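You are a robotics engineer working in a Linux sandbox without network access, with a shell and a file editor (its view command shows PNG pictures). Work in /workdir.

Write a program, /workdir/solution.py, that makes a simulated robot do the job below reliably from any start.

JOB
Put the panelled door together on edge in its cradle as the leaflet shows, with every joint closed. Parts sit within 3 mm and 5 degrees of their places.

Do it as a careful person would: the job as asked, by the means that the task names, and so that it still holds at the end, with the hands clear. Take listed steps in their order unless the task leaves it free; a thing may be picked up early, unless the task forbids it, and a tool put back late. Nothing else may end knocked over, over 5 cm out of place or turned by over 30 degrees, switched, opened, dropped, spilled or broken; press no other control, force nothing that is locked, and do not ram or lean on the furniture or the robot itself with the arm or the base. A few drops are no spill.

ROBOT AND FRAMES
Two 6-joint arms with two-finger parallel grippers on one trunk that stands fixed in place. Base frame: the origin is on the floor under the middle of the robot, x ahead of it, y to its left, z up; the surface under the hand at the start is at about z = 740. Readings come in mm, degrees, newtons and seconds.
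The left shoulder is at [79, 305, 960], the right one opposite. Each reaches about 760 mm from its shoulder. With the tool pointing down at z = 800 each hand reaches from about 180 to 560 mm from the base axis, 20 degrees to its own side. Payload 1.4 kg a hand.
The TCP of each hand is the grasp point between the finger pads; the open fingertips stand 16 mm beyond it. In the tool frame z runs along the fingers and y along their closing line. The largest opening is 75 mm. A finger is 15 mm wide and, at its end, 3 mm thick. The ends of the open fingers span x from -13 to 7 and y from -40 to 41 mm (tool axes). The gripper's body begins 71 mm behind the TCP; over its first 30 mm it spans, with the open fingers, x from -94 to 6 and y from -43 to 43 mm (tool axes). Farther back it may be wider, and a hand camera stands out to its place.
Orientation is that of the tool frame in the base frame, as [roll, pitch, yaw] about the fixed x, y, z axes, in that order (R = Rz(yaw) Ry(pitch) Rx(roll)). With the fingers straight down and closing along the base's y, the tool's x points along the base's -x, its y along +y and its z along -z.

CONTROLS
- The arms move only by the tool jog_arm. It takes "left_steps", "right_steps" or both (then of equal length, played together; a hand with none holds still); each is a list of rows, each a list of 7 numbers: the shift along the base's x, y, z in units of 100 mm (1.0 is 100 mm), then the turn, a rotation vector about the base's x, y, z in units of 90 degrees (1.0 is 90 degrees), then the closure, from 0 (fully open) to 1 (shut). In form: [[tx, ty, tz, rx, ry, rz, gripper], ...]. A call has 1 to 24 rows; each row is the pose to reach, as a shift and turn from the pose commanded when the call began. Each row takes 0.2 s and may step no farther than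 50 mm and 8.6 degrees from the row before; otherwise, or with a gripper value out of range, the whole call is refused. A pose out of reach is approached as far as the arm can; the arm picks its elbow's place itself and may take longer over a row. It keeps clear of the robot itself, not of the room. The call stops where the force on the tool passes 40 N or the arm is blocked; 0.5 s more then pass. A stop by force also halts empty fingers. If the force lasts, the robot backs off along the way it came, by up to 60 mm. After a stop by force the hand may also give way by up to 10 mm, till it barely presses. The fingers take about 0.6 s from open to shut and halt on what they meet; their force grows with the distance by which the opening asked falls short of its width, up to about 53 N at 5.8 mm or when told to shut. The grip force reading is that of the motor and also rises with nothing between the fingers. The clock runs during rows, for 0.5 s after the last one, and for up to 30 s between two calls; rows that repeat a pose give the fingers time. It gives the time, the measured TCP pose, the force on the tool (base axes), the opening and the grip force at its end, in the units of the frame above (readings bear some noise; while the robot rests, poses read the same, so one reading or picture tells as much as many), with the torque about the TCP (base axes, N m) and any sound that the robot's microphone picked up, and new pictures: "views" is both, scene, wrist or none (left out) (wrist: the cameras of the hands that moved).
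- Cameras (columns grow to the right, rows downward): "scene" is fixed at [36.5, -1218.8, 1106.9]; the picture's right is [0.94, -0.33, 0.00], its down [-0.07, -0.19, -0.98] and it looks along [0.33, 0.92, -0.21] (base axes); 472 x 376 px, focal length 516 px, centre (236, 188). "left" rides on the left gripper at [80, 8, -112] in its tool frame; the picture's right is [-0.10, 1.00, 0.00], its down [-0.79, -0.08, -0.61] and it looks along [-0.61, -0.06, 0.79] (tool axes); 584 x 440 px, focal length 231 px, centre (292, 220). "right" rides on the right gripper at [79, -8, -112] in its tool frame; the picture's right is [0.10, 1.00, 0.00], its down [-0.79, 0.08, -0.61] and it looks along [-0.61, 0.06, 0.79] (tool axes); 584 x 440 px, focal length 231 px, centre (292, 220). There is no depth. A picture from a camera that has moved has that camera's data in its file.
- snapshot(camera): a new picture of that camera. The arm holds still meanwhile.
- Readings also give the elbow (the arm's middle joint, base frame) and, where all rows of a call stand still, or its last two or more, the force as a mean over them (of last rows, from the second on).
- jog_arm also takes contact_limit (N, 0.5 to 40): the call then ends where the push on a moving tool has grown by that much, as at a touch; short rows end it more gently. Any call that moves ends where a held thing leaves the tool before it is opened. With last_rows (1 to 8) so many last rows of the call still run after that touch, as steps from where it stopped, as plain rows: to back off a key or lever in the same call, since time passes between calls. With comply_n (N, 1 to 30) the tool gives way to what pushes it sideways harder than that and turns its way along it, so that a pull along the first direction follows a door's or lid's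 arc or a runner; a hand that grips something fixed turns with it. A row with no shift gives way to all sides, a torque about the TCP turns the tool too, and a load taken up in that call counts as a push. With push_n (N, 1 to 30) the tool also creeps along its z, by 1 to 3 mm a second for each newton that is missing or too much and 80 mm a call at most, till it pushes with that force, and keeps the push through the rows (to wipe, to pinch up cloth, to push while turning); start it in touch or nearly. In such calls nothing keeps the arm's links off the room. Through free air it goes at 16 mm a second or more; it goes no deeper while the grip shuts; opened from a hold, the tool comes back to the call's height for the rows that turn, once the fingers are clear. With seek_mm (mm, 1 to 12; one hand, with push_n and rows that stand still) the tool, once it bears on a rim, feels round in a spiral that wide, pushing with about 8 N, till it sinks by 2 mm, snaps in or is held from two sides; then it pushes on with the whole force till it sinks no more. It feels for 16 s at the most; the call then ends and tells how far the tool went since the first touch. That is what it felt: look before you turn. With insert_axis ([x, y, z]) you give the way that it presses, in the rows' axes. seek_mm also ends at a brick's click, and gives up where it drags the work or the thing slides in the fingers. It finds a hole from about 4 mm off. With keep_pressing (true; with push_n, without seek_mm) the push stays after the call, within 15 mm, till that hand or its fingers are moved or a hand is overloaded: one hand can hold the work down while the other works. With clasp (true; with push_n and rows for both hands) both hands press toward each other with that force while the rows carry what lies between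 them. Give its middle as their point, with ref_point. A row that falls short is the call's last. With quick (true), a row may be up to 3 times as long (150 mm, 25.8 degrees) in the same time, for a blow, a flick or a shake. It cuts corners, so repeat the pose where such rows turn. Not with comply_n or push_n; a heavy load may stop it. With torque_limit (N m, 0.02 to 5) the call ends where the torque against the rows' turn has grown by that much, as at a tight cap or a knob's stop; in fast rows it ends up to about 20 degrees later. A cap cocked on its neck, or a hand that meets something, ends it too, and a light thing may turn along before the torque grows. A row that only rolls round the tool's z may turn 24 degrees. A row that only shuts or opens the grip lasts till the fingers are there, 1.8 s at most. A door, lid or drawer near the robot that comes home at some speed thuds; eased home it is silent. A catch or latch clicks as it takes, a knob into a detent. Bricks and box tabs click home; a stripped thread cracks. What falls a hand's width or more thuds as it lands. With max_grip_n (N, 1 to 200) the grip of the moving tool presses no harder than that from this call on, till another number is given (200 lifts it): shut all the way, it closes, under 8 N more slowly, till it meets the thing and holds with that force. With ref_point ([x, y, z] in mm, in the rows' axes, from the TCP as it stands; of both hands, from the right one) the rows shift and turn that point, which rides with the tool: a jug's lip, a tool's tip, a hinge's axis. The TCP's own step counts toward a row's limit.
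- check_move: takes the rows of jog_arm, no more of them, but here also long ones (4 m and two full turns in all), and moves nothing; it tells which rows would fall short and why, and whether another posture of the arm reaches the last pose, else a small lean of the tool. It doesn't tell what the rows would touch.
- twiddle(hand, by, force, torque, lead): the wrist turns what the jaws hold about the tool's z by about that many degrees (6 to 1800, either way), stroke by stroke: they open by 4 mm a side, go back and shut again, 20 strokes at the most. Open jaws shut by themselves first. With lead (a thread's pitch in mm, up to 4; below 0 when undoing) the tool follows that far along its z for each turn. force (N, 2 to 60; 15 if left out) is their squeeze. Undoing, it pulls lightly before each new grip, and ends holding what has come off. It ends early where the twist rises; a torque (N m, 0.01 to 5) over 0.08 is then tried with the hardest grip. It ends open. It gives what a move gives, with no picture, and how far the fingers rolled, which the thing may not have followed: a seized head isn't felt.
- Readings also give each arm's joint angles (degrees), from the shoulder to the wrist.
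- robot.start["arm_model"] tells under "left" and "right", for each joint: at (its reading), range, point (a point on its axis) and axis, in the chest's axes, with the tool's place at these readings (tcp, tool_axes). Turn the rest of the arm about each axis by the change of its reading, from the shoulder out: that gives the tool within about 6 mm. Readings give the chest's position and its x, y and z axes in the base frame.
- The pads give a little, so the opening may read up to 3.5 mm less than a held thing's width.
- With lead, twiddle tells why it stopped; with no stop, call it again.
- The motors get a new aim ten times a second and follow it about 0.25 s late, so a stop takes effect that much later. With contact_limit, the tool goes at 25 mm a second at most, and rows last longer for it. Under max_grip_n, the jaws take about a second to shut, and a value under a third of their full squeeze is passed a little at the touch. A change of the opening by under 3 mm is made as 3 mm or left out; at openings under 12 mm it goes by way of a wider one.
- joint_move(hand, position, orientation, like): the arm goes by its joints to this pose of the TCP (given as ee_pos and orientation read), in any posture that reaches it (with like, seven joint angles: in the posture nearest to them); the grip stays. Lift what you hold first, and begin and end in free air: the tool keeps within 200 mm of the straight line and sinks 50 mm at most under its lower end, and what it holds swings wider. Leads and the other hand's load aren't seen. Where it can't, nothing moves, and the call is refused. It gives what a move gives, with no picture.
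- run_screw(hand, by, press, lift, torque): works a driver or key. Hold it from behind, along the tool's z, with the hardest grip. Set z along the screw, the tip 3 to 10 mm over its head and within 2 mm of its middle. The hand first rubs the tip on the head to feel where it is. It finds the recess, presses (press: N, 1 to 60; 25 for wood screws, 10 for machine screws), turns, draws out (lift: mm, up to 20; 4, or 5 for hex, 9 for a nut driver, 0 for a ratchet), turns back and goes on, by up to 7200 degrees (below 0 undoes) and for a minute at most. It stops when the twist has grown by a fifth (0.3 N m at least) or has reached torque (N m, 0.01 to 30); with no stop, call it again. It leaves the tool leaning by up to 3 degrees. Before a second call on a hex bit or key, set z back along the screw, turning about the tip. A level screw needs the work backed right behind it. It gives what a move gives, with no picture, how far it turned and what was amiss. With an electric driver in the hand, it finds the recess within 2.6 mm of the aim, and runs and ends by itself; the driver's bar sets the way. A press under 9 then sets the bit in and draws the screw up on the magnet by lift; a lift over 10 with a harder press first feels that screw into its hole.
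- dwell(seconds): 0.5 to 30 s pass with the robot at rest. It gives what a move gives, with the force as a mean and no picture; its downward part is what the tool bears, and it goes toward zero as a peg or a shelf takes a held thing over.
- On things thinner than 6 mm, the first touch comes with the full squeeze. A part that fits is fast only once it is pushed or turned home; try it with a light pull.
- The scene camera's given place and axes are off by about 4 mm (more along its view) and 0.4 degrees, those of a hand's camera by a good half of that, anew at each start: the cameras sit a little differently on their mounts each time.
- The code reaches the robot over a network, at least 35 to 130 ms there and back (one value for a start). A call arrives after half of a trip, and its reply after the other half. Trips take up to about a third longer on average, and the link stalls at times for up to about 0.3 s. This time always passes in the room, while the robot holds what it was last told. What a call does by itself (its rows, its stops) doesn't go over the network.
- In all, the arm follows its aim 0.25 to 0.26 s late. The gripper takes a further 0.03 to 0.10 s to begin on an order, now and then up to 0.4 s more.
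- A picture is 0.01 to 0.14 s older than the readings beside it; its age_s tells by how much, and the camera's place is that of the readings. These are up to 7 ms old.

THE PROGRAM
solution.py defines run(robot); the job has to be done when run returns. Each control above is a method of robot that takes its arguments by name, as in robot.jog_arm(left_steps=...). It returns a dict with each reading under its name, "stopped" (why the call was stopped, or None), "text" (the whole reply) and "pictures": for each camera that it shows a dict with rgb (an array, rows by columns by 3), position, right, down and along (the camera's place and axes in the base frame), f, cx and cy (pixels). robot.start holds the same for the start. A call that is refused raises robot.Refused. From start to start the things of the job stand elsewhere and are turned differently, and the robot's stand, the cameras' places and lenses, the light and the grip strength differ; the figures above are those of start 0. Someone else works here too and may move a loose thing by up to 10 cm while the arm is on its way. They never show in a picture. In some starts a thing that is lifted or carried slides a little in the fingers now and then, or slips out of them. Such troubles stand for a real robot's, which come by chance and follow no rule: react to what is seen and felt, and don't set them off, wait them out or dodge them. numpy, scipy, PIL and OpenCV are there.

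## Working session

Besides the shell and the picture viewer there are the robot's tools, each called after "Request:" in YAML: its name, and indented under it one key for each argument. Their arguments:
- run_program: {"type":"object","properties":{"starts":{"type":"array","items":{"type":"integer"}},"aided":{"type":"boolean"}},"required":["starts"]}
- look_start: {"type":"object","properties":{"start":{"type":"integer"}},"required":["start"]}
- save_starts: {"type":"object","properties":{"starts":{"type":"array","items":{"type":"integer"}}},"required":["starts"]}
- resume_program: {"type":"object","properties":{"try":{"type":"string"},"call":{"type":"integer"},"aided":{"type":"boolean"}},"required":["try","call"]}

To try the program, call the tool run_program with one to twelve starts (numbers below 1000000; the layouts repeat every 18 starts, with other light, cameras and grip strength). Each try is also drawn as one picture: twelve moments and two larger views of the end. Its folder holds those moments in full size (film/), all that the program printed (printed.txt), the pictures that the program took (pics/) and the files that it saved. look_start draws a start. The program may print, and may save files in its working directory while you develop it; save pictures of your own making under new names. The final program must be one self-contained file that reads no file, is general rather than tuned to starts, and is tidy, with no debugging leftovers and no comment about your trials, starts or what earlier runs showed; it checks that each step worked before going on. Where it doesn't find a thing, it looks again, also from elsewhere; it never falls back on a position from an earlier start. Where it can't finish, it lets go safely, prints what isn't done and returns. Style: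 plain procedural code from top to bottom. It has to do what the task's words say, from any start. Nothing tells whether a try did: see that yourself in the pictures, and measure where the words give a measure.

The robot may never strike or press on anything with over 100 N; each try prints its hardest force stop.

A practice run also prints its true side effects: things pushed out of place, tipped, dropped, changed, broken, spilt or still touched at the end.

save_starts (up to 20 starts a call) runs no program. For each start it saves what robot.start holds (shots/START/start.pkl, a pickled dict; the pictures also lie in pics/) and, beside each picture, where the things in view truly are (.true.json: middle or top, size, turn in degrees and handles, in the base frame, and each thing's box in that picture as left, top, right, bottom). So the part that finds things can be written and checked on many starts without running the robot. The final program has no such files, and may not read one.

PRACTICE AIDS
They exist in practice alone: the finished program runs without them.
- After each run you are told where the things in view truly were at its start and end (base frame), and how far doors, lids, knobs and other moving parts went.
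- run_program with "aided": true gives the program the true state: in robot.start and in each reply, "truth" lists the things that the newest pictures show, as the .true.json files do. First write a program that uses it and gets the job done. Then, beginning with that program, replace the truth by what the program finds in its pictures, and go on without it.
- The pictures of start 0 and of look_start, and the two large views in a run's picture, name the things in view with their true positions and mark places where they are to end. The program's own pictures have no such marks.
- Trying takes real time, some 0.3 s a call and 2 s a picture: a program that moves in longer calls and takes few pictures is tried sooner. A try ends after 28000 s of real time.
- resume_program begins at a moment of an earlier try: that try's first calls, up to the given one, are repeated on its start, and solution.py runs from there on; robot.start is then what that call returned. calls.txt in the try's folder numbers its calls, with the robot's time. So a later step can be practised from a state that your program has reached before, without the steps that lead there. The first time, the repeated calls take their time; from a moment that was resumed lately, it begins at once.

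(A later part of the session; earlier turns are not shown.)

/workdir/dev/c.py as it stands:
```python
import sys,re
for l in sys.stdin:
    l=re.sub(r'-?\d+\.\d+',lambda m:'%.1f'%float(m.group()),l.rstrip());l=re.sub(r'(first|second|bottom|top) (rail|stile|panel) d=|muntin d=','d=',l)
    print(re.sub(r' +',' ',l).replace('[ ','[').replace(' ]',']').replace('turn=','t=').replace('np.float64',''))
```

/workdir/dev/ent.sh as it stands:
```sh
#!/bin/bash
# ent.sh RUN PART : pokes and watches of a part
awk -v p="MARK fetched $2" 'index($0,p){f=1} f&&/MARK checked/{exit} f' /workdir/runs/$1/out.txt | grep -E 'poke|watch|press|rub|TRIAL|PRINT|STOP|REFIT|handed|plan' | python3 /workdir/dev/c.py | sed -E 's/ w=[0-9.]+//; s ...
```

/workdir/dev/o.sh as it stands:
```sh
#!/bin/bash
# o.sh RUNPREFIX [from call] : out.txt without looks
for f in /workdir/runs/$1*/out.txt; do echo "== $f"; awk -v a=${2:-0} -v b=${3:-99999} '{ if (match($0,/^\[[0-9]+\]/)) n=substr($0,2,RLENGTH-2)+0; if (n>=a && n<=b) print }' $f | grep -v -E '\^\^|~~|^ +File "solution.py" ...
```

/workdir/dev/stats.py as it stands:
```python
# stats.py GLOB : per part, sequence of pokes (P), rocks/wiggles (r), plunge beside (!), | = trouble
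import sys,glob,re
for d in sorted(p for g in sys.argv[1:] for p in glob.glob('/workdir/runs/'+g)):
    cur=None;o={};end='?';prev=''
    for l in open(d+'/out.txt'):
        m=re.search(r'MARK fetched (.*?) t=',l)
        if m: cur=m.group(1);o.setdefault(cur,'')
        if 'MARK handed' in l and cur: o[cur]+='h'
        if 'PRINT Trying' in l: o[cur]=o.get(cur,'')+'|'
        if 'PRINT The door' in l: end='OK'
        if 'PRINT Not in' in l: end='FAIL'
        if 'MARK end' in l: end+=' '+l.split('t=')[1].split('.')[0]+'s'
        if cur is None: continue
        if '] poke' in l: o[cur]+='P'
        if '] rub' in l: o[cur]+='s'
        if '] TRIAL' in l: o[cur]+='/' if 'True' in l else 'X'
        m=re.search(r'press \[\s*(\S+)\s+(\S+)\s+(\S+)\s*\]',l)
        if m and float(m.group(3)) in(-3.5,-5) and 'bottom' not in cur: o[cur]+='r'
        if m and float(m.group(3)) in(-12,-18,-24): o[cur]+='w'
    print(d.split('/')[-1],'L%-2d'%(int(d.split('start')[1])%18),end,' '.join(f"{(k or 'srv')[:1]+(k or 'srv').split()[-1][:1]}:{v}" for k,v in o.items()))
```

Request:
run_program:
  starts: [54,56,57,58,59,60,61,64,65,68,80,85]

```text
start 54: the program ran to its end; ended at 1872 s after 1478 calls; force stops 0; side effects: door stile b is still touched; door rail a is still touched; picture: runs/036_start54/film.png
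truly, at the start (base frame, mm): ash stile middle [597.0, 9.0, 758.0], turned -73.0 degrees; ash stile middle [494.0, 339.0, 758.0], turned 25.0 degrees; ash rail middle [347.0, -213.0, 750.0], turned -106.0 degrees; ash rail middle [339.0, -420.0, 750.0], turned -97.0 degrees; ash muntin middle [338.0, -339.0, 750.0], turned -79.0 degrees; walnut panel middle [544.0, -334.0, 823.0], turned -123.0 degrees; walnut panel middle [588.0, -363.0, 823.0], turned -123.0 degrees; model drawer middle [326.0, 595.0, 760.0], turned -87.0 degrees; model drawer middle [439.0, 595.0, 760.0], turned -90.0 degrees; panel holder middle [566.0, -348.0, 752.0], turned -123.0 degrees; striped model door middle [331.0, 725.0, 793.0], turned -90.0 degrees; model drawer middle [552.0, 595.0, 760.0], turned -93.0 degrees; striped model door middle [369.0, 725.0, 793.0], turned -90.0 degrees; narrow model backboard middle [411.0, 725.0, 793.0], turned -90.0 degrees; narrow model backboard middle [449.0, 725.0, 793.0], turned -90.0 degrees; back holder middle [430.0, 725.0, 753.0], turned -90.0 degrees
truly, at the end (base frame, mm): ash stile middle [470.0, -30.0, 770.0], turned -90.0 degrees; ash stile middle [468.0, -38.0, 970.0], turned -93.0 degrees; ash rail middle [472.0, 93.0, 857.0], turned -90.0 degrees; ash rail middle [472.0, -152.0, 857.0], turned 90.0 degrees; ash muntin middle [472.0, -30.0, 857.0], turned -90.0 degrees; walnut panel middle [472.0, 30.0, 856.0], turned -90.0 degrees; walnut panel middle [472.0, -90.0, 856.0], turned -90.0 degrees; leaflet middle [812.0, -51.0, 873.0], turned -89.0 degrees; panel holder middle [564.0, -347.0, 752.0], turned -123.0 degrees
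Trying again: the top stile doesn't go in.
EXC _Timeout()

start 56: the program ran to its end; ended at 1485 s after 1297 calls; force stops 0; side effects: none; picture: runs/036_start56/film.png
truly, at the start (base frame, mm): ash stile middle [341.0, 245.0, 758.0], turned -127.0 degrees; ash stile middle [406.0, 425.0, 758.0], turned 3.0 degrees; ash rail middle [366.0, -121.0, 750.0], turned -99.0 degrees; ash rail middle [354.0, -349.0, 750.0], turned -91.0 degrees; ash muntin middle [393.0, -265.0, 750.0], turned -85.0 degrees; walnut panel middle [539.0, -269.0, 823.0], turned -107.0 degrees; walnut panel middle [589.0, -284.0, 823.0], turned -107.0 degrees
truly, at the end (base frame, mm): ash stile middle [470.0, 70.0, 770.0], turned -90.0 degrees; ash stile middle [470.0, 69.0, 944.0], turned -90.0 degrees; ash rail middle [470.0, 191.0, 857.0], turned -90.0 degrees; ash rail middle [470.0, -53.0, 857.0], turned 90.0 degrees; ash muntin middle [470.0, 69.0, 857.0], turned 90.0 degrees; walnut panel middle [470.0, 130.0, 856.0], turned -90.0 degrees; walnut panel middle [470.0, 8.0, 856.0], turned -90.0 degrees
Trying again: the top stile doesn't go in.
Trying again: no hand can bring the top stile to its place.
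Trying again: no hand can bring the top stile to its place.
Trying again: no hand can bring the top stile to its place.
Trying again: no hand can bring the top stile to its place.
Trying again: no hand can bring the top stile to its place.
Trying again: no hand can bring the top stile to its place.
The door is together.

start 57: the program ran to its end; ended at 1961 s after 1610 calls; force stops 0; side effects: none; picture: runs/036_start57/film.png
truly, at the start (base frame, mm): ash stile middle [549.0, 30.0, 758.0], turned -91.0 degrees; ash stile middle [560.0, 311.0, 758.0], turned -13.0 degrees; ash rail middle [432.0, -258.0, 750.0], turned -105.0 degrees; ash rail middle [431.0, -454.0, 750.0], turned -72.0 degrees; ash muntin middle [433.0, -369.0, 750.0], turned -92.0 degrees; walnut panel middle [633.0, -328.0, 823.0], turned -122.0 degrees; walnut panel middle [677.0, -356.0, 823.0], turned -122.0 degrees; model drawer middle [326.0, 595.0, 760.0], turned -87.0 degrees; model drawer middle [439.0, 595.0, 760.0], turned -90.0 degrees; striped model door middle [331.0, 725.0, 793.0], turned -90.0 degrees; model drawer middle [552.0, 595.0, 760.0], turned -93.0 degrees; striped model door middle [369.0, 725.0, 793.0], turned -90.0 degrees; narrow model backboard middle [411.0, 725.0, 793.0], turned -90.0 degrees; panel holder middle [655.0, -342.0, 752.0], turned -122.0 degrees; narrow model backboard middle [449.0, 725.0, 793.0], turned -90.0 degrees; back holder middle [430.0, 725.0, 753.0], turned -90.0 degrees
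truly, at the end (base frame, mm): ash stile middle [470.0, -105.0, 785.0], turned -91.0 degrees; ash stile middle [560.0, 311.0, 758.0], turned -13.0 degrees; ash rail middle [291.0, -194.0, 750.0], turned -60.0 degrees; ash rail middle [431.0, -454.0, 750.0], turned -72.0 degrees; ash muntin middle [433.0, -369.0, 750.0], turned -92.0 degrees; walnut panel middle [633.0, -328.0, 823.0], turned -122.0 degrees; walnut panel middle [677.0, -356.0, 823.0], turned -122.0 degrees; model drawer middle [326.0, 595.0, 760.0], turned -87.0 degrees; striped model door middle [331.0, 725.0, 793.0], turned -90.0 degrees; model drawer middle [439.0, 595.0, 760.0], turned -90.0 degrees; striped model door middle [369.0, 725.0, 793.0], turned -90.0 degrees; narrow model backboard middle [411.0, 725.0, 793.0], turned -90.0 degrees; narrow model backboard middle [449.0, 725.0, 793.0], turned -90.0 degrees; back holder middle [430.0, 725.0, 753.0], turned -90.0 degrees; wide model backboard middle [487.0, 725.0, 793.0], turned -90.0 degrees; model drawer middle [552.0, 595.0, 760.0], turned -93.0 degrees
Trying again: the first rail doesn't go in.
Trying again: the first rail doesn't go in.
Trying again: the first rail doesn't go in.
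Trying again: the first rail doesn't go in.
Trying again: the first rail doesn't go in.
Trying again: the first rail doesn't go in.
Trying again: the first rail doesn't go in.
Trying again: the first rail doesn't go in.
Not in place: first rail, second rail, muntin, first panel, second panel, top stile.

start 58: the program ran to its end; ended at 989 s after 910 calls; force stops 0; side effects: none; picture: runs/036_start58/film.png
truly, at the start (base frame, mm): ash stile middle [388.0, 395.0, 758.0], turned -7.0 degrees; ash stile middle [391.0, 483.0, 758.0], turned 8.0 degrees; ash rail middle [302.0, -63.0, 750.0], turned -94.0 degrees; ash rail middle [348.0, -222.0, 750.0], turned -75.0 degrees; ash muntin middle [360.0, -124.0, 750.0], turned -93.0 degrees; walnut panel middle [516.0, -107.0, 823.0], turned -118.0 degrees; walnut panel middle [561.0, -132.0, 823.0], turned -118.0 degrees; leaflet middle [682.0, 313.0, 873.0], turned -99.0 degrees
truly, at the end (base frame, mm): ash stile middle [420.0, 170.0, 770.0], turned -90.0 degrees; ash stile middle [420.0, 171.0, 944.0], turned 90.0 degrees; ash rail middle [420.0, 49.0, 857.0], turned 90.0 degrees; ash rail middle [420.0, 293.0, 857.0], turned -90.0 degrees; ash muntin middle [420.0, 171.0, 857.0], turned 90.0 degrees; walnut panel middle [420.0, 232.0, 856.0], turned -90.0 degrees; walnut panel middle [420.0, 112.0, 856.0], turned -90.0 degrees; model drawer middle [276.0, 795.0, 760.0], turned -87.0 degrees
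The door is together.

start 59: the program ran to its end; ended at 1260 s after 1107 calls; force stops 0; side effects: none; picture: runs/036_start59/film.png
truly, at the start (base frame, mm): ash stile middle [615.0, 158.0, 758.0], turned 104.0 degrees; ash stile middle [523.0, 385.0, 758.0], turned -5.0 degrees; ash rail middle [355.0, -47.0, 750.0], turned -85.0 degrees; ash rail middle [494.0, -253.0, 750.0], turned -69.0 degrees; ash muntin middle [384.0, -168.0, 750.0], turned -90.0 degrees; walnut panel middle [556.0, -97.0, 823.0], turned -98.0 degrees; walnut panel middle [607.0, -104.0, 823.0], turned -98.0 degrees; panel holder middle [581.0, -101.0, 752.0], turned -98.0 degrees
truly, at the end (base frame, mm): ash stile middle [470.0, 171.0, 770.0], turned 90.0 degrees; ash stile middle [470.0, 171.0, 944.0], turned -90.0 degrees; ash rail middle [470.0, 49.0, 857.0], turned 90.0 degrees; ash rail middle [470.0, 293.0, 857.0], turned -90.0 degrees; ash muntin middle [470.0, 171.0, 857.0], turned -90.0 degrees; walnut panel middle [470.0, 232.0, 856.0], turned -90.0 degrees; model drawer middle [326.0, 795.0, 760.0], turned -87.0 degrees
The door is together.

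start 60: the program ran to its end; ended at 846 s after 889 calls; force stops 0; side effects: none; picture: runs/036_start60/film.png
truly, at the start (base frame, mm): ash stile middle [596.0, 226.0, 758.0], turned 116.0 degrees; ash stile middle [488.0, 479.0, 758.0], turned -11.0 degrees; ash rail middle [337.0, -86.0, 750.0], turned -96.0 degrees; ash rail middle [415.0, -301.0, 750.0], turned -62.0 degrees; ash muntin middle [402.0, -163.0, 750.0], turned -101.0 degrees; walnut panel middle [558.0, -101.0, 823.0], turned -94.0 degrees; walnut panel middle [610.0, -105.0, 823.0], turned -94.0 degrees; model drawer middle [326.0, 745.0, 760.0], turned -87.0 degrees; model drawer middle [439.0, 745.0, 760.0], turned -90.0 degrees
truly, at the end (base frame, mm): ash stile middle [470.0, 113.0, 781.0], turned -90.0 degrees; ash stile middle [488.0, 479.0, 758.0], turned -11.0 degrees; ash rail middle [337.0, -86.0, 750.0], turned -96.0 degrees; ash rail middle [356.0, -259.0, 750.0], turned -34.0 degrees; ash muntin middle [402.0, -163.0, 750.0], turned -101.0 degrees; walnut panel middle [558.0, -101.0, 823.0], turned -94.0 degrees; walnut panel middle [610.0, -105.0, 823.0], turned -94.0 degrees; model drawer middle [326.0, 745.0, 760.0], turned -87.0 degrees; model drawer middle [439.0, 745.0, 760.0], turned -90.0 degrees
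Trying again: the bottom stile doesn't go in.
Trying again: the bottom stile doesn't go in.
Trying again: the bottom stile doesn't go in.
Trying again: the bottom stile doesn't go in.
Trying again: something is in the way of the left hand.
Trying again: something is in the way of the left hand.
Trying again: the bottom stile has slipped out of the left hand.
Trying again: I can't find the bottom stile.
Not in place: bottom stile, first rail, second rail, muntin, first panel, second panel, top stile.

start 61: the program ran to its end; ended at 1879 s after 1695 calls; force stops 0; side effects: none; picture: runs/036_start61/film.png
truly, at the start (base frame, mm): ash stile middle [457.0, 434.0, 758.0], turned -175.0 degrees; ash stile middle [495.0, 536.0, 758.0], turned -12.0 degrees; ash rail middle [455.0, -59.0, 750.0], turned -75.0 degrees; ash rail middle [485.0, -271.0, 750.0], turned -117.0 degrees; ash muntin middle [440.0, -170.0, 750.0], turned -87.0 degrees; walnut panel middle [614.0, -130.0, 823.0], turned -63.0 degrees; walnut panel middle [661.0, -107.0, 823.0], turned -63.0 degrees
truly, at the end (base frame, mm): ash stile middle [520.0, 170.0, 770.0], turned 90.0 degrees; ash stile middle [520.0, 171.0, 944.0], turned -90.0 degrees; ash rail middle [520.0, 293.0, 857.0], turned -90.0 degrees; ash rail middle [520.0, 49.0, 857.0], turned 90.0 degrees; ash muntin middle [520.0, 171.0, 857.0], turned -90.0 degrees; walnut panel middle [520.0, 231.0, 856.0], turned -90.0 degrees; walnut panel middle [520.0, 111.0, 856.0], turned -90.0 degrees; model drawer middle [376.0, 795.0, 760.0], turned -87.0 degrees
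Trying again: something is in the way of the left hand.
Trying again: the first panel doesn't go in.
The door is together.

start 64: the program ran to its end; ended at 1220 s after 1074 calls; force stops 0; side effects: none; picture: runs/036_start64/film.png
truly, at the start (base frame, mm): ash stile middle [332.0, 76.0, 758.0], turned 92.0 degrees; ash stile middle [415.0, 348.0, 758.0], turned 9.0 degrees; ash rail middle [426.0, -193.0, 750.0], turned -125.0 degrees; ash rail middle [444.0, -406.0, 750.0], turned -74.0 degrees; ash muntin middle [365.0, -300.0, 750.0], turned -88.0 degrees; walnut panel middle [560.0, -247.0, 823.0], turned -84.0 degrees; walnut panel middle [611.0, -241.0, 823.0], turned -84.0 degrees; panel holder middle [585.0, -244.0, 752.0], turned -84.0 degrees
truly, at the end (base frame, mm): ash stile middle [470.0, 20.0, 770.0], turned 90.0 degrees; ash stile middle [470.0, 20.0, 944.0], turned -90.0 degrees; ash rail middle [470.0, 142.0, 857.0], turned -90.0 degrees; ash rail middle [470.0, -102.0, 857.0], turned 90.0 degrees; ash muntin middle [470.0, 20.0, 857.0], turned -90.0 degrees; walnut panel middle [470.0, 81.0, 856.0], turned -90.0 degrees; walnut panel middle [470.0, -39.0, 856.0], turned 90.0 degrees
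The door is together.

start 65: the program ran to its end; ended at 1483 s after 1316 calls; force stops 0; side effects: none; picture: runs/036_start65/film.png
truly, at the start (base frame, mm): ash stile middle [391.0, 85.0, 758.0], turned -122.0 degrees; ash stile middle [497.0, 291.0, 758.0], turned -6.0 degrees; ash rail middle [404.0, -217.0, 750.0], turned -122.0 degrees; ash rail middle [473.0, -474.0, 750.0], turned -83.0 degrees; ash muntin middle [436.0, -362.0, 750.0], turned -72.0 degrees; walnut panel middle [606.0, -362.0, 823.0], turned -84.0 degrees; walnut panel middle [658.0, -357.0, 823.0], turned -84.0 degrees; model drawer middle [376.0, 595.0, 760.0], turned -87.0 degrees; model drawer middle [489.0, 595.0, 760.0], turned -90.0 degrees; striped model door middle [381.0, 725.0, 793.0], turned -90.0 degrees; striped model door middle [419.0, 725.0, 793.0], turned -90.0 degrees; narrow model backboard middle [461.0, 725.0, 793.0], turned -90.0 degrees; model drawer middle [602.0, 595.0, 760.0], turned -93.0 degrees; narrow model backboard middle [499.0, 725.0, 793.0], turned -90.0 degrees; panel holder middle [632.0, -360.0, 752.0], turned -84.0 degrees; back holder middle [480.0, 725.0, 753.0], turned -90.0 degrees
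truly, at the end (base frame, mm): ash stile middle [520.0, -30.0, 770.0], turned -90.0 degrees; ash stile middle [520.0, -30.0, 944.0], turned -90.0 degrees; ash rail middle [520.0, 92.0, 857.0], turned -90.0 degrees; ash rail middle [520.0, -152.0, 857.0], turned 90.0 degrees; ash muntin middle [520.0, -30.0, 857.0], turned -90.0 degrees; walnut panel middle [520.0, 30.0, 856.0], turned 90.0 degrees; walnut panel middle [520.0, -90.0, 856.0], turned 90.0 degrees; model drawer middle [489.0, 595.0, 760.0], turned -90.0 degrees; narrow model backboard middle [461.0, 725.0, 793.0], turned -90.0 degrees; narrow model backboard middle [499.0, 725.0, 793.0], turned -90.0 degrees; back holder middle [480.0, 725.0, 753.0], turned -90.0 degrees; wide model backboard middle [537.0, 725.0, 793.0], turned -90.0 degrees
Trying again: the bottom stile doesn't go in.
Trying again: the bottom stile doesn't go in.
The door is together.

start 68: the program ran to its end; ended at 1294 s after 1173 calls; force stops 0; side effects: none; picture: runs/036_start68/film.png
truly, at the start (base frame, mm): ash stile middle [345.0, 138.0, 758.0], turned -68.0 degrees; ash stile middle [400.0, 386.0, 758.0], turned 1.0 degrees; ash rail middle [338.0, -181.0, 750.0], turned -93.0 degrees; ash rail middle [358.0, -320.0, 750.0], turned -103.0 degrees; ash muntin middle [359.0, -243.0, 750.0], turned -92.0 degrees; walnut panel middle [646.0, -178.0, 823.0], turned -87.0 degrees; walnut panel middle [697.0, -175.0, 823.0], turned -87.0 degrees; panel holder middle [672.0, -176.0, 752.0], turned -87.0 degrees; leaflet middle [713.0, 141.0, 873.0], turned -82.0 degrees
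truly, at the end (base frame, mm): ash stile middle [446.0, 79.0, 784.0], turned -83.0 degrees; ash stile middle [400.0, 386.0, 758.0], turned 1.0 degrees; ash rail middle [338.0, -181.0, 750.0], turned -93.0 degrees; ash muntin middle [359.0, -243.0, 750.0], turned -92.0 degrees; walnut panel middle [646.0, -178.0, 823.0], turned -87.0 degrees; walnut panel middle [697.0, -175.0, 823.0], turned -87.0 degrees; model drawer middle [326.0, 695.0, 760.0], turned -87.0 degrees; model drawer middle [439.0, 695.0, 760.0], turned -90.0 degrees; striped model door middle [331.0, 825.0, 793.0], turned -90.0 degrees; striped model door middle [369.0, 825.0, 793.0], turned -90.0 degrees; narrow model backboard middle [411.0, 825.0, 793.0], turned -90.0 degrees
Trying again: the first rail doesn't go in.
Trying again: I can't find the bottom stile.
Trying again: I can't find the bottom stile.
Trying again: I can't find the bottom stile.
Trying again: I can't find the bottom stile.
Trying again: I can't find the bottom stile.
Trying again: I can't find the bottom stile.
Not in place: bottom stile, second rail, muntin, first panel, second panel, top stile.

start 80: the program ran to its end; ended at 1184 s after 1044 calls; force stops 0; side effects: none; picture: runs/036_start80/film.png
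truly, at the start (base frame, mm): ash stile middle [388.0, 136.0, 758.0], turned 104.0 degrees; ash stile middle [541.0, 555.0, 758.0], turned 0.0 degrees; ash rail middle [503.0, -47.0, 750.0], turned -94.0 degrees; ash rail middle [437.0, -207.0, 750.0], turned -78.0 degrees; ash muntin middle [405.0, -114.0, 750.0], turned -93.0 degrees; walnut panel middle [593.0, -164.0, 823.0], turned -116.0 degrees; walnut panel middle [640.0, -187.0, 823.0], turned -116.0 degrees; panel holder middle [616.0, -176.0, 752.0], turned -116.0 degrees
truly, at the end (base frame, mm): ash stile middle [520.0, 170.0, 770.0], turned -90.0 degrees; ash stile middle [520.0, 170.0, 944.0], turned -90.0 degrees; ash rail middle [520.0, 292.0, 857.0], turned -90.0 degrees; ash rail middle [520.0, 48.0, 857.0], turned 90.0 degrees; ash muntin middle [520.0, 170.0, 857.0], turned -90.0 degrees; walnut panel middle [520.0, 229.0, 856.0], turned -90.0 degrees; walnut panel middle [520.0, 109.0, 856.0], turned -90.0 degrees
The door is together.

start 85: the program ran to its end; ended at 1085 s after 1059 calls; force stops 0; side effects: door rail b is still touched; picture: runs/036_start85/film.png
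truly, at the start (base frame, mm): ash stile middle [306.0, 219.0, 758.0], turned -165.0 degrees; ash stile middle [354.0, 339.0, 758.0], turned -3.0 degrees; ash rail middle [267.0, -245.0, 750.0], turned -100.0 degrees; ash rail middle [258.0, -443.0, 750.0], turned -78.0 degrees; ash muntin middle [274.0, -330.0, 750.0], turned -90.0 degrees; walnut panel middle [425.0, -318.0, 823.0], turned -76.0 degrees; walnut panel middle [476.0, -305.0, 823.0], turned -76.0 degrees; panel holder middle [450.0, -311.0, 752.0], turned -76.0 degrees; leaflet middle [667.0, 31.0, 873.0], turned -94.0 degrees
truly, at the end (base frame, mm): ash stile middle [369.0, 55.0, 786.0], turned 89.0 degrees; ash stile middle [354.0, 339.0, 758.0], turned -3.0 degrees; ash rail middle [372.0, 166.0, 886.0], turned -91.0 degrees; ash rail middle [177.0, 13.0, 838.0], turned 84.0 degrees; ash muntin middle [274.0, -330.0, 750.0], turned -90.0 degrees; walnut panel middle [425.0, -318.0, 823.0], turned -76.0 degrees; walnut panel middle [476.0, -305.0, 823.0], turned -76.0 degrees; panel holder middle [450.0, -311.0, 752.0], turned -76.0 degrees
Trying again: the second rail doesn't go in.
Trying again: the second rail doesn't go in.
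Trying again: the second rail doesn't go in.
Trying again: the left hand can't reach there.
Trying again: the left hand can't reach there.
Trying again: the left hand can't reach there.
Trying again: the left hand can't reach there.
Trying again: the left hand can't reach there.
Not in place: second rail, muntin, first panel, second panel, top stile.
```

```bash
cd /workdir; python3 dev/stats.py '036*' | cut -c1-420
```

```text
036_start54 L0  ? 1866s bs:ww fr:Ps/PPs/PsPsPssPss/w sr:hPs/PPsPssPs/Pss/w mm:Ps/Pss/Ps/w fp:PsPsssPsPsssPsPsPsXP/PsPsPsPsPssPsPsXPsPsss/ sp:PsPsPss/PsPsP/PsPssPsPsPsPs/PsPsP/ ts:Prrr/PPrPrrPrPrrPrrrPrXPrrrPrrrrPPPrPrrrPXPPPrrrrPrrrrPPPrrrrX|PrrrrPrrrPPPrrrPrPrXPrPrrPrPrrrr
036_start56 L2  OK 1485s bs:w fr:Pss/Ps/Pss/w sr:hPs/PsPPPPsPss/Ps/w mm:hPss/PssPs/Pss/w fp:Psss/PssPsssPssssPssssPssssPssssPssssXPssPs/PssssPPs/ sp:PsPsPssPs/Pss/PsPss/Pss/ ts:PPPrr/Pr/wwwPr/wwwPr/www|||||||hPr/w
036_start57 L3  FAIL 1960s bs:w fr:PPs/PsPPPPPssPsXPsPsPsPsPsPsPsXPsPsPsPsPsPsPsXPsPsPsPsPsPsPsX|PsP/wwwPP/wwwP/www|PsPsPsPsPsPsPsXP/wwwP/www|P/wwwP/wwwP/www|P/wwwP/wwwPsPsPsP/www|PsPPPsPPsPsXPPsPPsPsP/wwwPPsPsPsPsPsPsX|PsPsPsPsPPsPsXPsPsPsPsPsPsPsXPsPsPsPsPsPsPsX|PsPPPsP/wwwPsPsPsPsPsPsPsXPs/www|
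036_start58 L4  OK 989s bs:w fr:hP/PssP/Ps/w sr:hPs/Ps/Ps/w mm:P/P/Ps/w fp:hhPsPs/Ps/Pss/Ps/ sp:PPPPPssPss/P/PsPss/P/ ts:PPPr/Pr/w
036_start59 L5  OK 1259s bs:w fr:hPs/P/Ps/w sr:Ps/P/PsPsPs/w mm:PPs/PssPsPssPss/Ps/w fp:hPsss/PPPsPss/PPs/PPPss/ sp:Pss/PPs/PPs/PsssPs/ ts:PrrrrPrrrrPrrrrPrr/PrrrrPPrPrrrrPrrr/wwwPr/w
036_start60 L6  FAIL 846s bs:|www|www||www||||
036_start61 L7  OK 1879s bs:w fr:hPs/Ps/Ps/w sr:hPss/Ps/Pss/w mm:PPsPs/PsPPPs/Pss/w| fp:hPPsPsssPsPsPsPsXPssPPsPsPssssPssPsssXPssPssssPssPssPssPssPsssXPPPssPPssPsPsssXPsssPsPPssssPsPssPsXPsPsPssssPsPsPsPssX|hhPsss/ sp:hPsss/Pss/Pss/Pss/ ts:PPPr/PPrPrrrrPrrrr/w
036_start64 L10 OK 1220s bs:w fr:hPs/Ps/PssPs/w sr:hPs/Ps/Ps/w mm:P/PPs/Ps/w fp:P/P/PsPss/PPPssPP/ sp:PsPsPsPsss/PPsPssPssPssssPssssPsssXPsPsPssPsPssPssPssssXPss/ ts:Pr/Prr/ww
036_start65 L11 OK 1483s bs:||w fr:Ps/Ps/Ps/w sr:hPs/PsPss/PPPsPPssPsPsXPPPPssPs/w mm:Ps/Ps/Ps/w fp:PsPP/PsPsPssPssPssPsPsXPs/PPPsPssss/ sp:PsPssss/Psss/PsPsPsPsPsPsP/PsP/ ts:Pr/PPrPr/w
036_start68 L14 FAIL 1293s bs:w fr:Pss/Ps/PPsPPPsPsPsXPPPsPPsPsPsXPPsPsPsPsPsPsX|PsPsPsPsPsPsPsXPsP/ww||||||
036_start80 L8  OK 1183s bs:w fr:hPs/P/Ps/w sr:hPs/Ps/Ps/w mm:Ps/PPs/Pss/w fp:hhPPPPss/Pss/Pss/PsPsssPs/ sp:PPsPss/PsPPss/PPsPPPPsPXPPsPPPPPXPs/ ts:PPPr/PPrrrr/w
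036_start85 L13 FAIL 1083s bs:w fr:Ps/Ps/PssPssPs/w sr:hPss/Ps/PsPPPPPPXPssPsPsPsPssPsPsXPsPsPsPsPsPsPsX|PsPsP/wwwPsP/wwwPsPsP/www|PsP/wwwPPsP/wwwP/www|PsPsPsP/wwwPPPPPPPXPPPPPPPX|||||
```

```bash
cd /workdir; dev/ent.sh 036_start57 "first rail" | head -24 | cut -c1-150; echo; dev/ent.sh 036_start68 "first rail" | head -16 | cut -c1-150;  echo; dev/ent.sh 036_start60 "bottom stile" | head -12 | cut -c1-250
```

```text
[117] poke [0. 0.6 0. 0. 0. 0.]  d=4.2 -1.3 18.5 t=-0.0 -0.3 0.4 F=-1 0 2
[120] poke [-4.2 2.5 0. 0. 0.3 -0.4]  d=-1.4 2.2 18.3 t=0.6 -0.1 -0.5 F=-1 1 2
[123] press [0. -0. -3.] [123] rub [1.9 -2.9 -0.] -0.0 [124] press [-0. -0. -7.]  d=-0.8 -0.9 3.3 t=0.3 0.9 0.5 F=3 2 4
[126] TRIAL first rail True
[127] press [0. 0. 0.]  d=-1.4 0.6 15.3 t=0.3 0.9 0.6 F=1 1 -6
[128] press [0. 0. 3.]  d=0.9 -1.4 23.3 t=0.7 -0.0 -0.3 F=-1 -1 -6
 d=-1.3 -3.6 45.1 t=0.0 0.7 0.1 F=-4 -5 -0
[135] poke [0. 0.6 0. 0. 0. 0.]  d=1.0 1.5 22.5 t=0.3 -0.3 0.1 F=-1 -0 3
[138] press [0. 0. -3.] [138] rub [0. 3.5 0.] -0.0 [139] press [-0. -0. -7.]  d=0.2 8.6 21.9 t=1.2 -0.6 1.3 F=1 2 9
[142] poke [-1. -0.3 0. -0.3 0.3 -0.1]  d=6.8 5.0 40.6 t=1.3 -2.2 -1.0 F=-1 -1 5
[145] poke [-7.8 -4.7 0. -1.5 2.5 0.9]  d=-3.4 2.4 23.9 t=0.3 1.0 1.0 F=-0 1 2
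[148] poke [-6.1 -5.6 0. -1.7 2. 0.4]  d=4.1 -1.7 40.7 t=0.5 -0.8 -0.7 F=-2 -2 6
[151] poke [-7.8 -4.7 0. -1.8 2.5 0.9]  d=-3.4 -0.0 28.3 t=-0.7 1.3 0.8 F=-1 1 3
[154] poke [-4.5 -4.1 0. -1.8 1.5 0.2]  d=-1.9 -1.0 26.0 t=-1.0 0.7 0.3 F=-1 0 3
[157] press [0. 0. -3.] [157] rub [3.1 1.6 -0.] -0.0 [158] press [-0. -0. -7.]  d=0.2 -1.9 19.8 t=-0.9 -0.4 -0.2 F=-1 -1 10
[161] press [0. 0. -3.] [161] rub [0. 5. 0.] -0.0 [162] press [-0. -0. -7.]  d=-5.4 -7.0 0.8 t=-2.3 1.7 1.1 F=-0 -0 6
[165] poke [-4.5 -3.4 0. -1.1 1.2 0.2]  d=-3.0 -2.0 20.1 t=-1.1 0.6 -0.2 F=0 1 2
[168] press [0. 0. -3.] [168] rub [2.9 1.9 -0.] -0.0 [169] press [-0. -0. -7.]  d=-4.7 -8.5 0.7 t=-2.2 1.7 0.4 F=0 -0 5
[171] TRIAL first rail False
[172] press [0. 0. 0.]  d=-4.2 -7.8 27.4 t=-0.2 0.1 -0.1 F=4 5 -3
 d=-1.0 2.6 51.8 t=0.1 -0.9 -0.3 F=-0 1 2
[177] poke [0. 0.6 0. -0. 0. 0.]  d=1.4 0.2 19.9 t=0.0 -0.3 -0.2 F=-0 1 2
[180] press [-0. -0. -3.] [180] rub [-3.5 -0.4 -0.] -0.0 [181] press [-0. -0. -7.]  d=-5.7 -7.5 0.7 t=-1.9 1.7 0.5 F=-1 -3 5
[184] poke [-1.4 1. 0. -0. 0.3 0.2]  d=-2.5 2.9 18.4 t=-0.1 0.1 0.5 F=-0 1 2

[87] poke [0. 0.6 0. 0. 0. 0.]  d=0.5 0.3 17.6 t=0.3 -1.7 -0.2 F=-2 -1 2
[90] press [0. 0. -3.] [90] rub [0. 3.5 0.] -0.0 [91] press [-0. -0. -7.]  d=-0.4 -0.0 15.1 t=0.1 -0.5 -0.3 F=-1 2 7
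[94] press [0. 0. -3.] [94] rub [0. 5. 0.] -0.0 [95] press [-0. -0. -7.]  d=-0.4 -0.1 12.6 t=0.1 -0.0 0.0 F=0 3 5
[97] TRIAL first rail True
[98] press [0. 0. 0.]  d=-1.2 -1.2 14.4 t=-0.2 0.3 0.1 F=-1 -1 -4
[99] press [0. 0. 3.]  d=0.2 -1.5 18.4 t=-0.1 -0.1 -0.2 F=1 3 -5
[102] press [0. 0. 6.]  d=1.1 -1.9 27.1 t=-0.1 -0.2 -0.4 F=-0 3 -6
 d=0.1 -2.9 32.4 t=-1.1 0.7 -0.2 F=4 9 -3
[109] poke [0. 0.6 0. 0. 0. 0.]  d=1.7 -2.5 31.3 t=-0.6 -0.7 -0.9 F=-4 -1 4
[112] press [-0. 0. -3.] [112] rub [-2.0 2.9 -0.] -0.0 [113] press [-0. -0. -7.]  d=-0.9 -1.0 11.9 t=0.3 0.2 0.2 F=-1 1 6
[115] TRIAL first rail True
[116] press [0. 0. 0.]  d=-1.4 -1.1 13.5 t=0.4 0.4 0.1 F=1 0 -6
[117] press [0. 0. 3.]  d=0.9 -2.1 28.1 t=0.7 -0.6 -0.7 F=-1 -2 -5
 d=1.1 -3.0 38.9 t=-0.9 0.4 -0.3 F=3 9 -3
[124] poke [0. 0.6 0. 0. 0. 0.]  d=5.1 -1.5 37.1 t=0.6 -1.4 -1.5 F=-3 -2 4
[127] poke [-5.1 2.7 0. -0.6 1.4 1.5]  d=2.7 0.1 37.5 t=0.1 -0.9 -0.7 F=-1 1 2

 d=1.2 -7.7 41.6 t=-2.9 -16.0 0.1 F=-1 -0 1
 d=3.6 -6.3 37.0 t=-3.1 -16.4 0.3 F=0 -1 1
[83] press [0. 0. -1.] [84] press [0. 7. -0.5] [85] press [0. 5. -2.] [86] press [-2. 3. -2.] [87] press [-2. 2. -2.] [88] press [0. 0. -6.] [90] REFIT bottom stile 0.5>0.8 [0. 0.8 0.8] [-0.7 -0.1 0.1
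 d=-0.3 -2.0 11.9 t=-4.7 -0.0 -0.0 F=-2 1 13
[91] press [0. 7. -1.] [92] press [0. 4. -5.] [93] press [0. 0. -6.] [94] REFIT bottom stile 0.4>0.6 [0.1 -3.3 1.4] [-2.6 -0.1 0.2]
[95] REFIT bottom stile 0.4>0.7 [0.1 1.7 -0.4] [0.5 -0.2 0.]
 d=0.1 11.8 11.4 t=-4.5 0.4 0.1 F=-7 7 14
[96] press [0. 0. 0.]  d=2.1 12.6 25.8 t=-0.0 0.0 -0.0 F=-1 1 -4
 d=1.0 -5.6 34.5 t=-2.9 -15.7 0.2 F=6 -2 -3
 d=3.4 -7.1 35.4 t=-3.2 -16.3 0.2 F=-1 1 -1
[104] press [0. 0. -1.] [105] press [0. 7. -0.5] [106] press [0. 5. -2.] [107] press [-2. 3. -2.] [108] press [-2. 2. -2.] [109] press [0. 0. -6.] [110] REFIT bottom stile 0.4>0.6 [0.3 -2.8 3.] [-3.9 
 d=1.0 6.9 13.7 t=-5.4 -0.4 0.3 F=-1 4 13Exception ignored on flushing sys.stdout:
BrokenPipeError: [Errno 32] Broken pipe
```

```bash
cd /workdir; LOOK=1 dev/o.sh 036_start60 1 96 | grep -E 'look|plan|MARK|REFIT|hold' | sed -E 's/ (firail|secail|muntin|holder|firnel|secnel):[0-9]+\/[0-9.]+//g' | cut -c1-150; python3 dev/pv.py 036_start60 81,82,89,90 2 1
```

```text
[4] look left  
[6] look left cradle:224/0.55 topile:104/0.71 
[8] look left cradle:236/0.51 topile:60/0.68 
[10] look left cradle:96/0.69 topile:113/0.65 botile:63/0.66 
[13] look right cradle:95/0.50 botile:29/0.66 
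[15] look right cradle:148/0.59 botile:124/0.76 
[17] look right cradle:231/0.59 topile:56/0.81 botile:136/0.74 
[19] look right cradle:113/0.59 topile:81/0.83 botile:17/0.81 
[23] look right cradle:213/0.67 topile:102/0.83 botile:130/0.85 
[26] look left cradle:213/0.43 botile:310/0.73 
[32] look left cradle:148/0.49 topile:63/0.54 botile:148/0.68 
[34] look left topile:95/0.71 botile:142/0.70 LOST cradle
[36] look left cradle:82/0.59 topile:68/0.79 botile:176/0.75 
[38] look left cradle:192/0.59 topile:88/0.69 botile:98/0.71 
[41] look right 
[43] look right 
[45] look right cradle:51/0.46 botile:99/0.75 
[47] look right cradle:204/0.62 botile:146/0.83 
[50] look right  LOST first rail
[52] look right 
[54] look right 
[56] look right topile:40/0.68 botile:28/0.59 LOST cradle
[58] look right cradle:181/0.43 topile:39/0.69 botile:64/0.54 
[58] MARK sorted t=114.1 cpu=9 real=83 checks=35
[58] plan bottom stile l c1.5 p0,10 dir-89/25 h0
[62] look left botile:195/0.85 LOST cradle
[66] look left botile:256/0.83 LOST cradle
[68] hold bottom stile left True F=-10 1 1 w=19.7
[70] look left cradle:325/0.42 botile:174/0.73 
[70] MARK fetched bottom stile t=137.0 cpu=10 real=99 checks=42
[72] look left cradle:83/0.92 botile:176/0.57 
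[74] look right cradle:169/0.64 botile:203/0.75 
[77] look left cradle:84/0.93 botile:173/0.58 
[78] look right cradle:176/0.67 botile:214/0.76 
[81] look left cradle:85/0.93 botile:176/0.57 
[82] look right cradle:177/0.66 botile:213/0.76 
[89] look left cradle:89/0.84 botile:178/0.54 
[90] REFIT bottom stile 0.45>0.75 [0.  0.8 0.8] [-0.7 -0.1  0.1]
[90] look right cradle:124/0.64 botile:194/0.75 
[94] REFIT bottom stile 0.44>0.57 [ 0.1 -3.3  1.4] [-2.6 -0.1  0.2]
[94] look left cradle:89/0.85 botile:179/0.57 
[95] REFIT bottom stile 0.43>0.73 [ 0.1  1.7 -0.4] [ 0.5 -0.2  0. ]
[95] look right cradle:129/0.64 botile:182/0.73 
```

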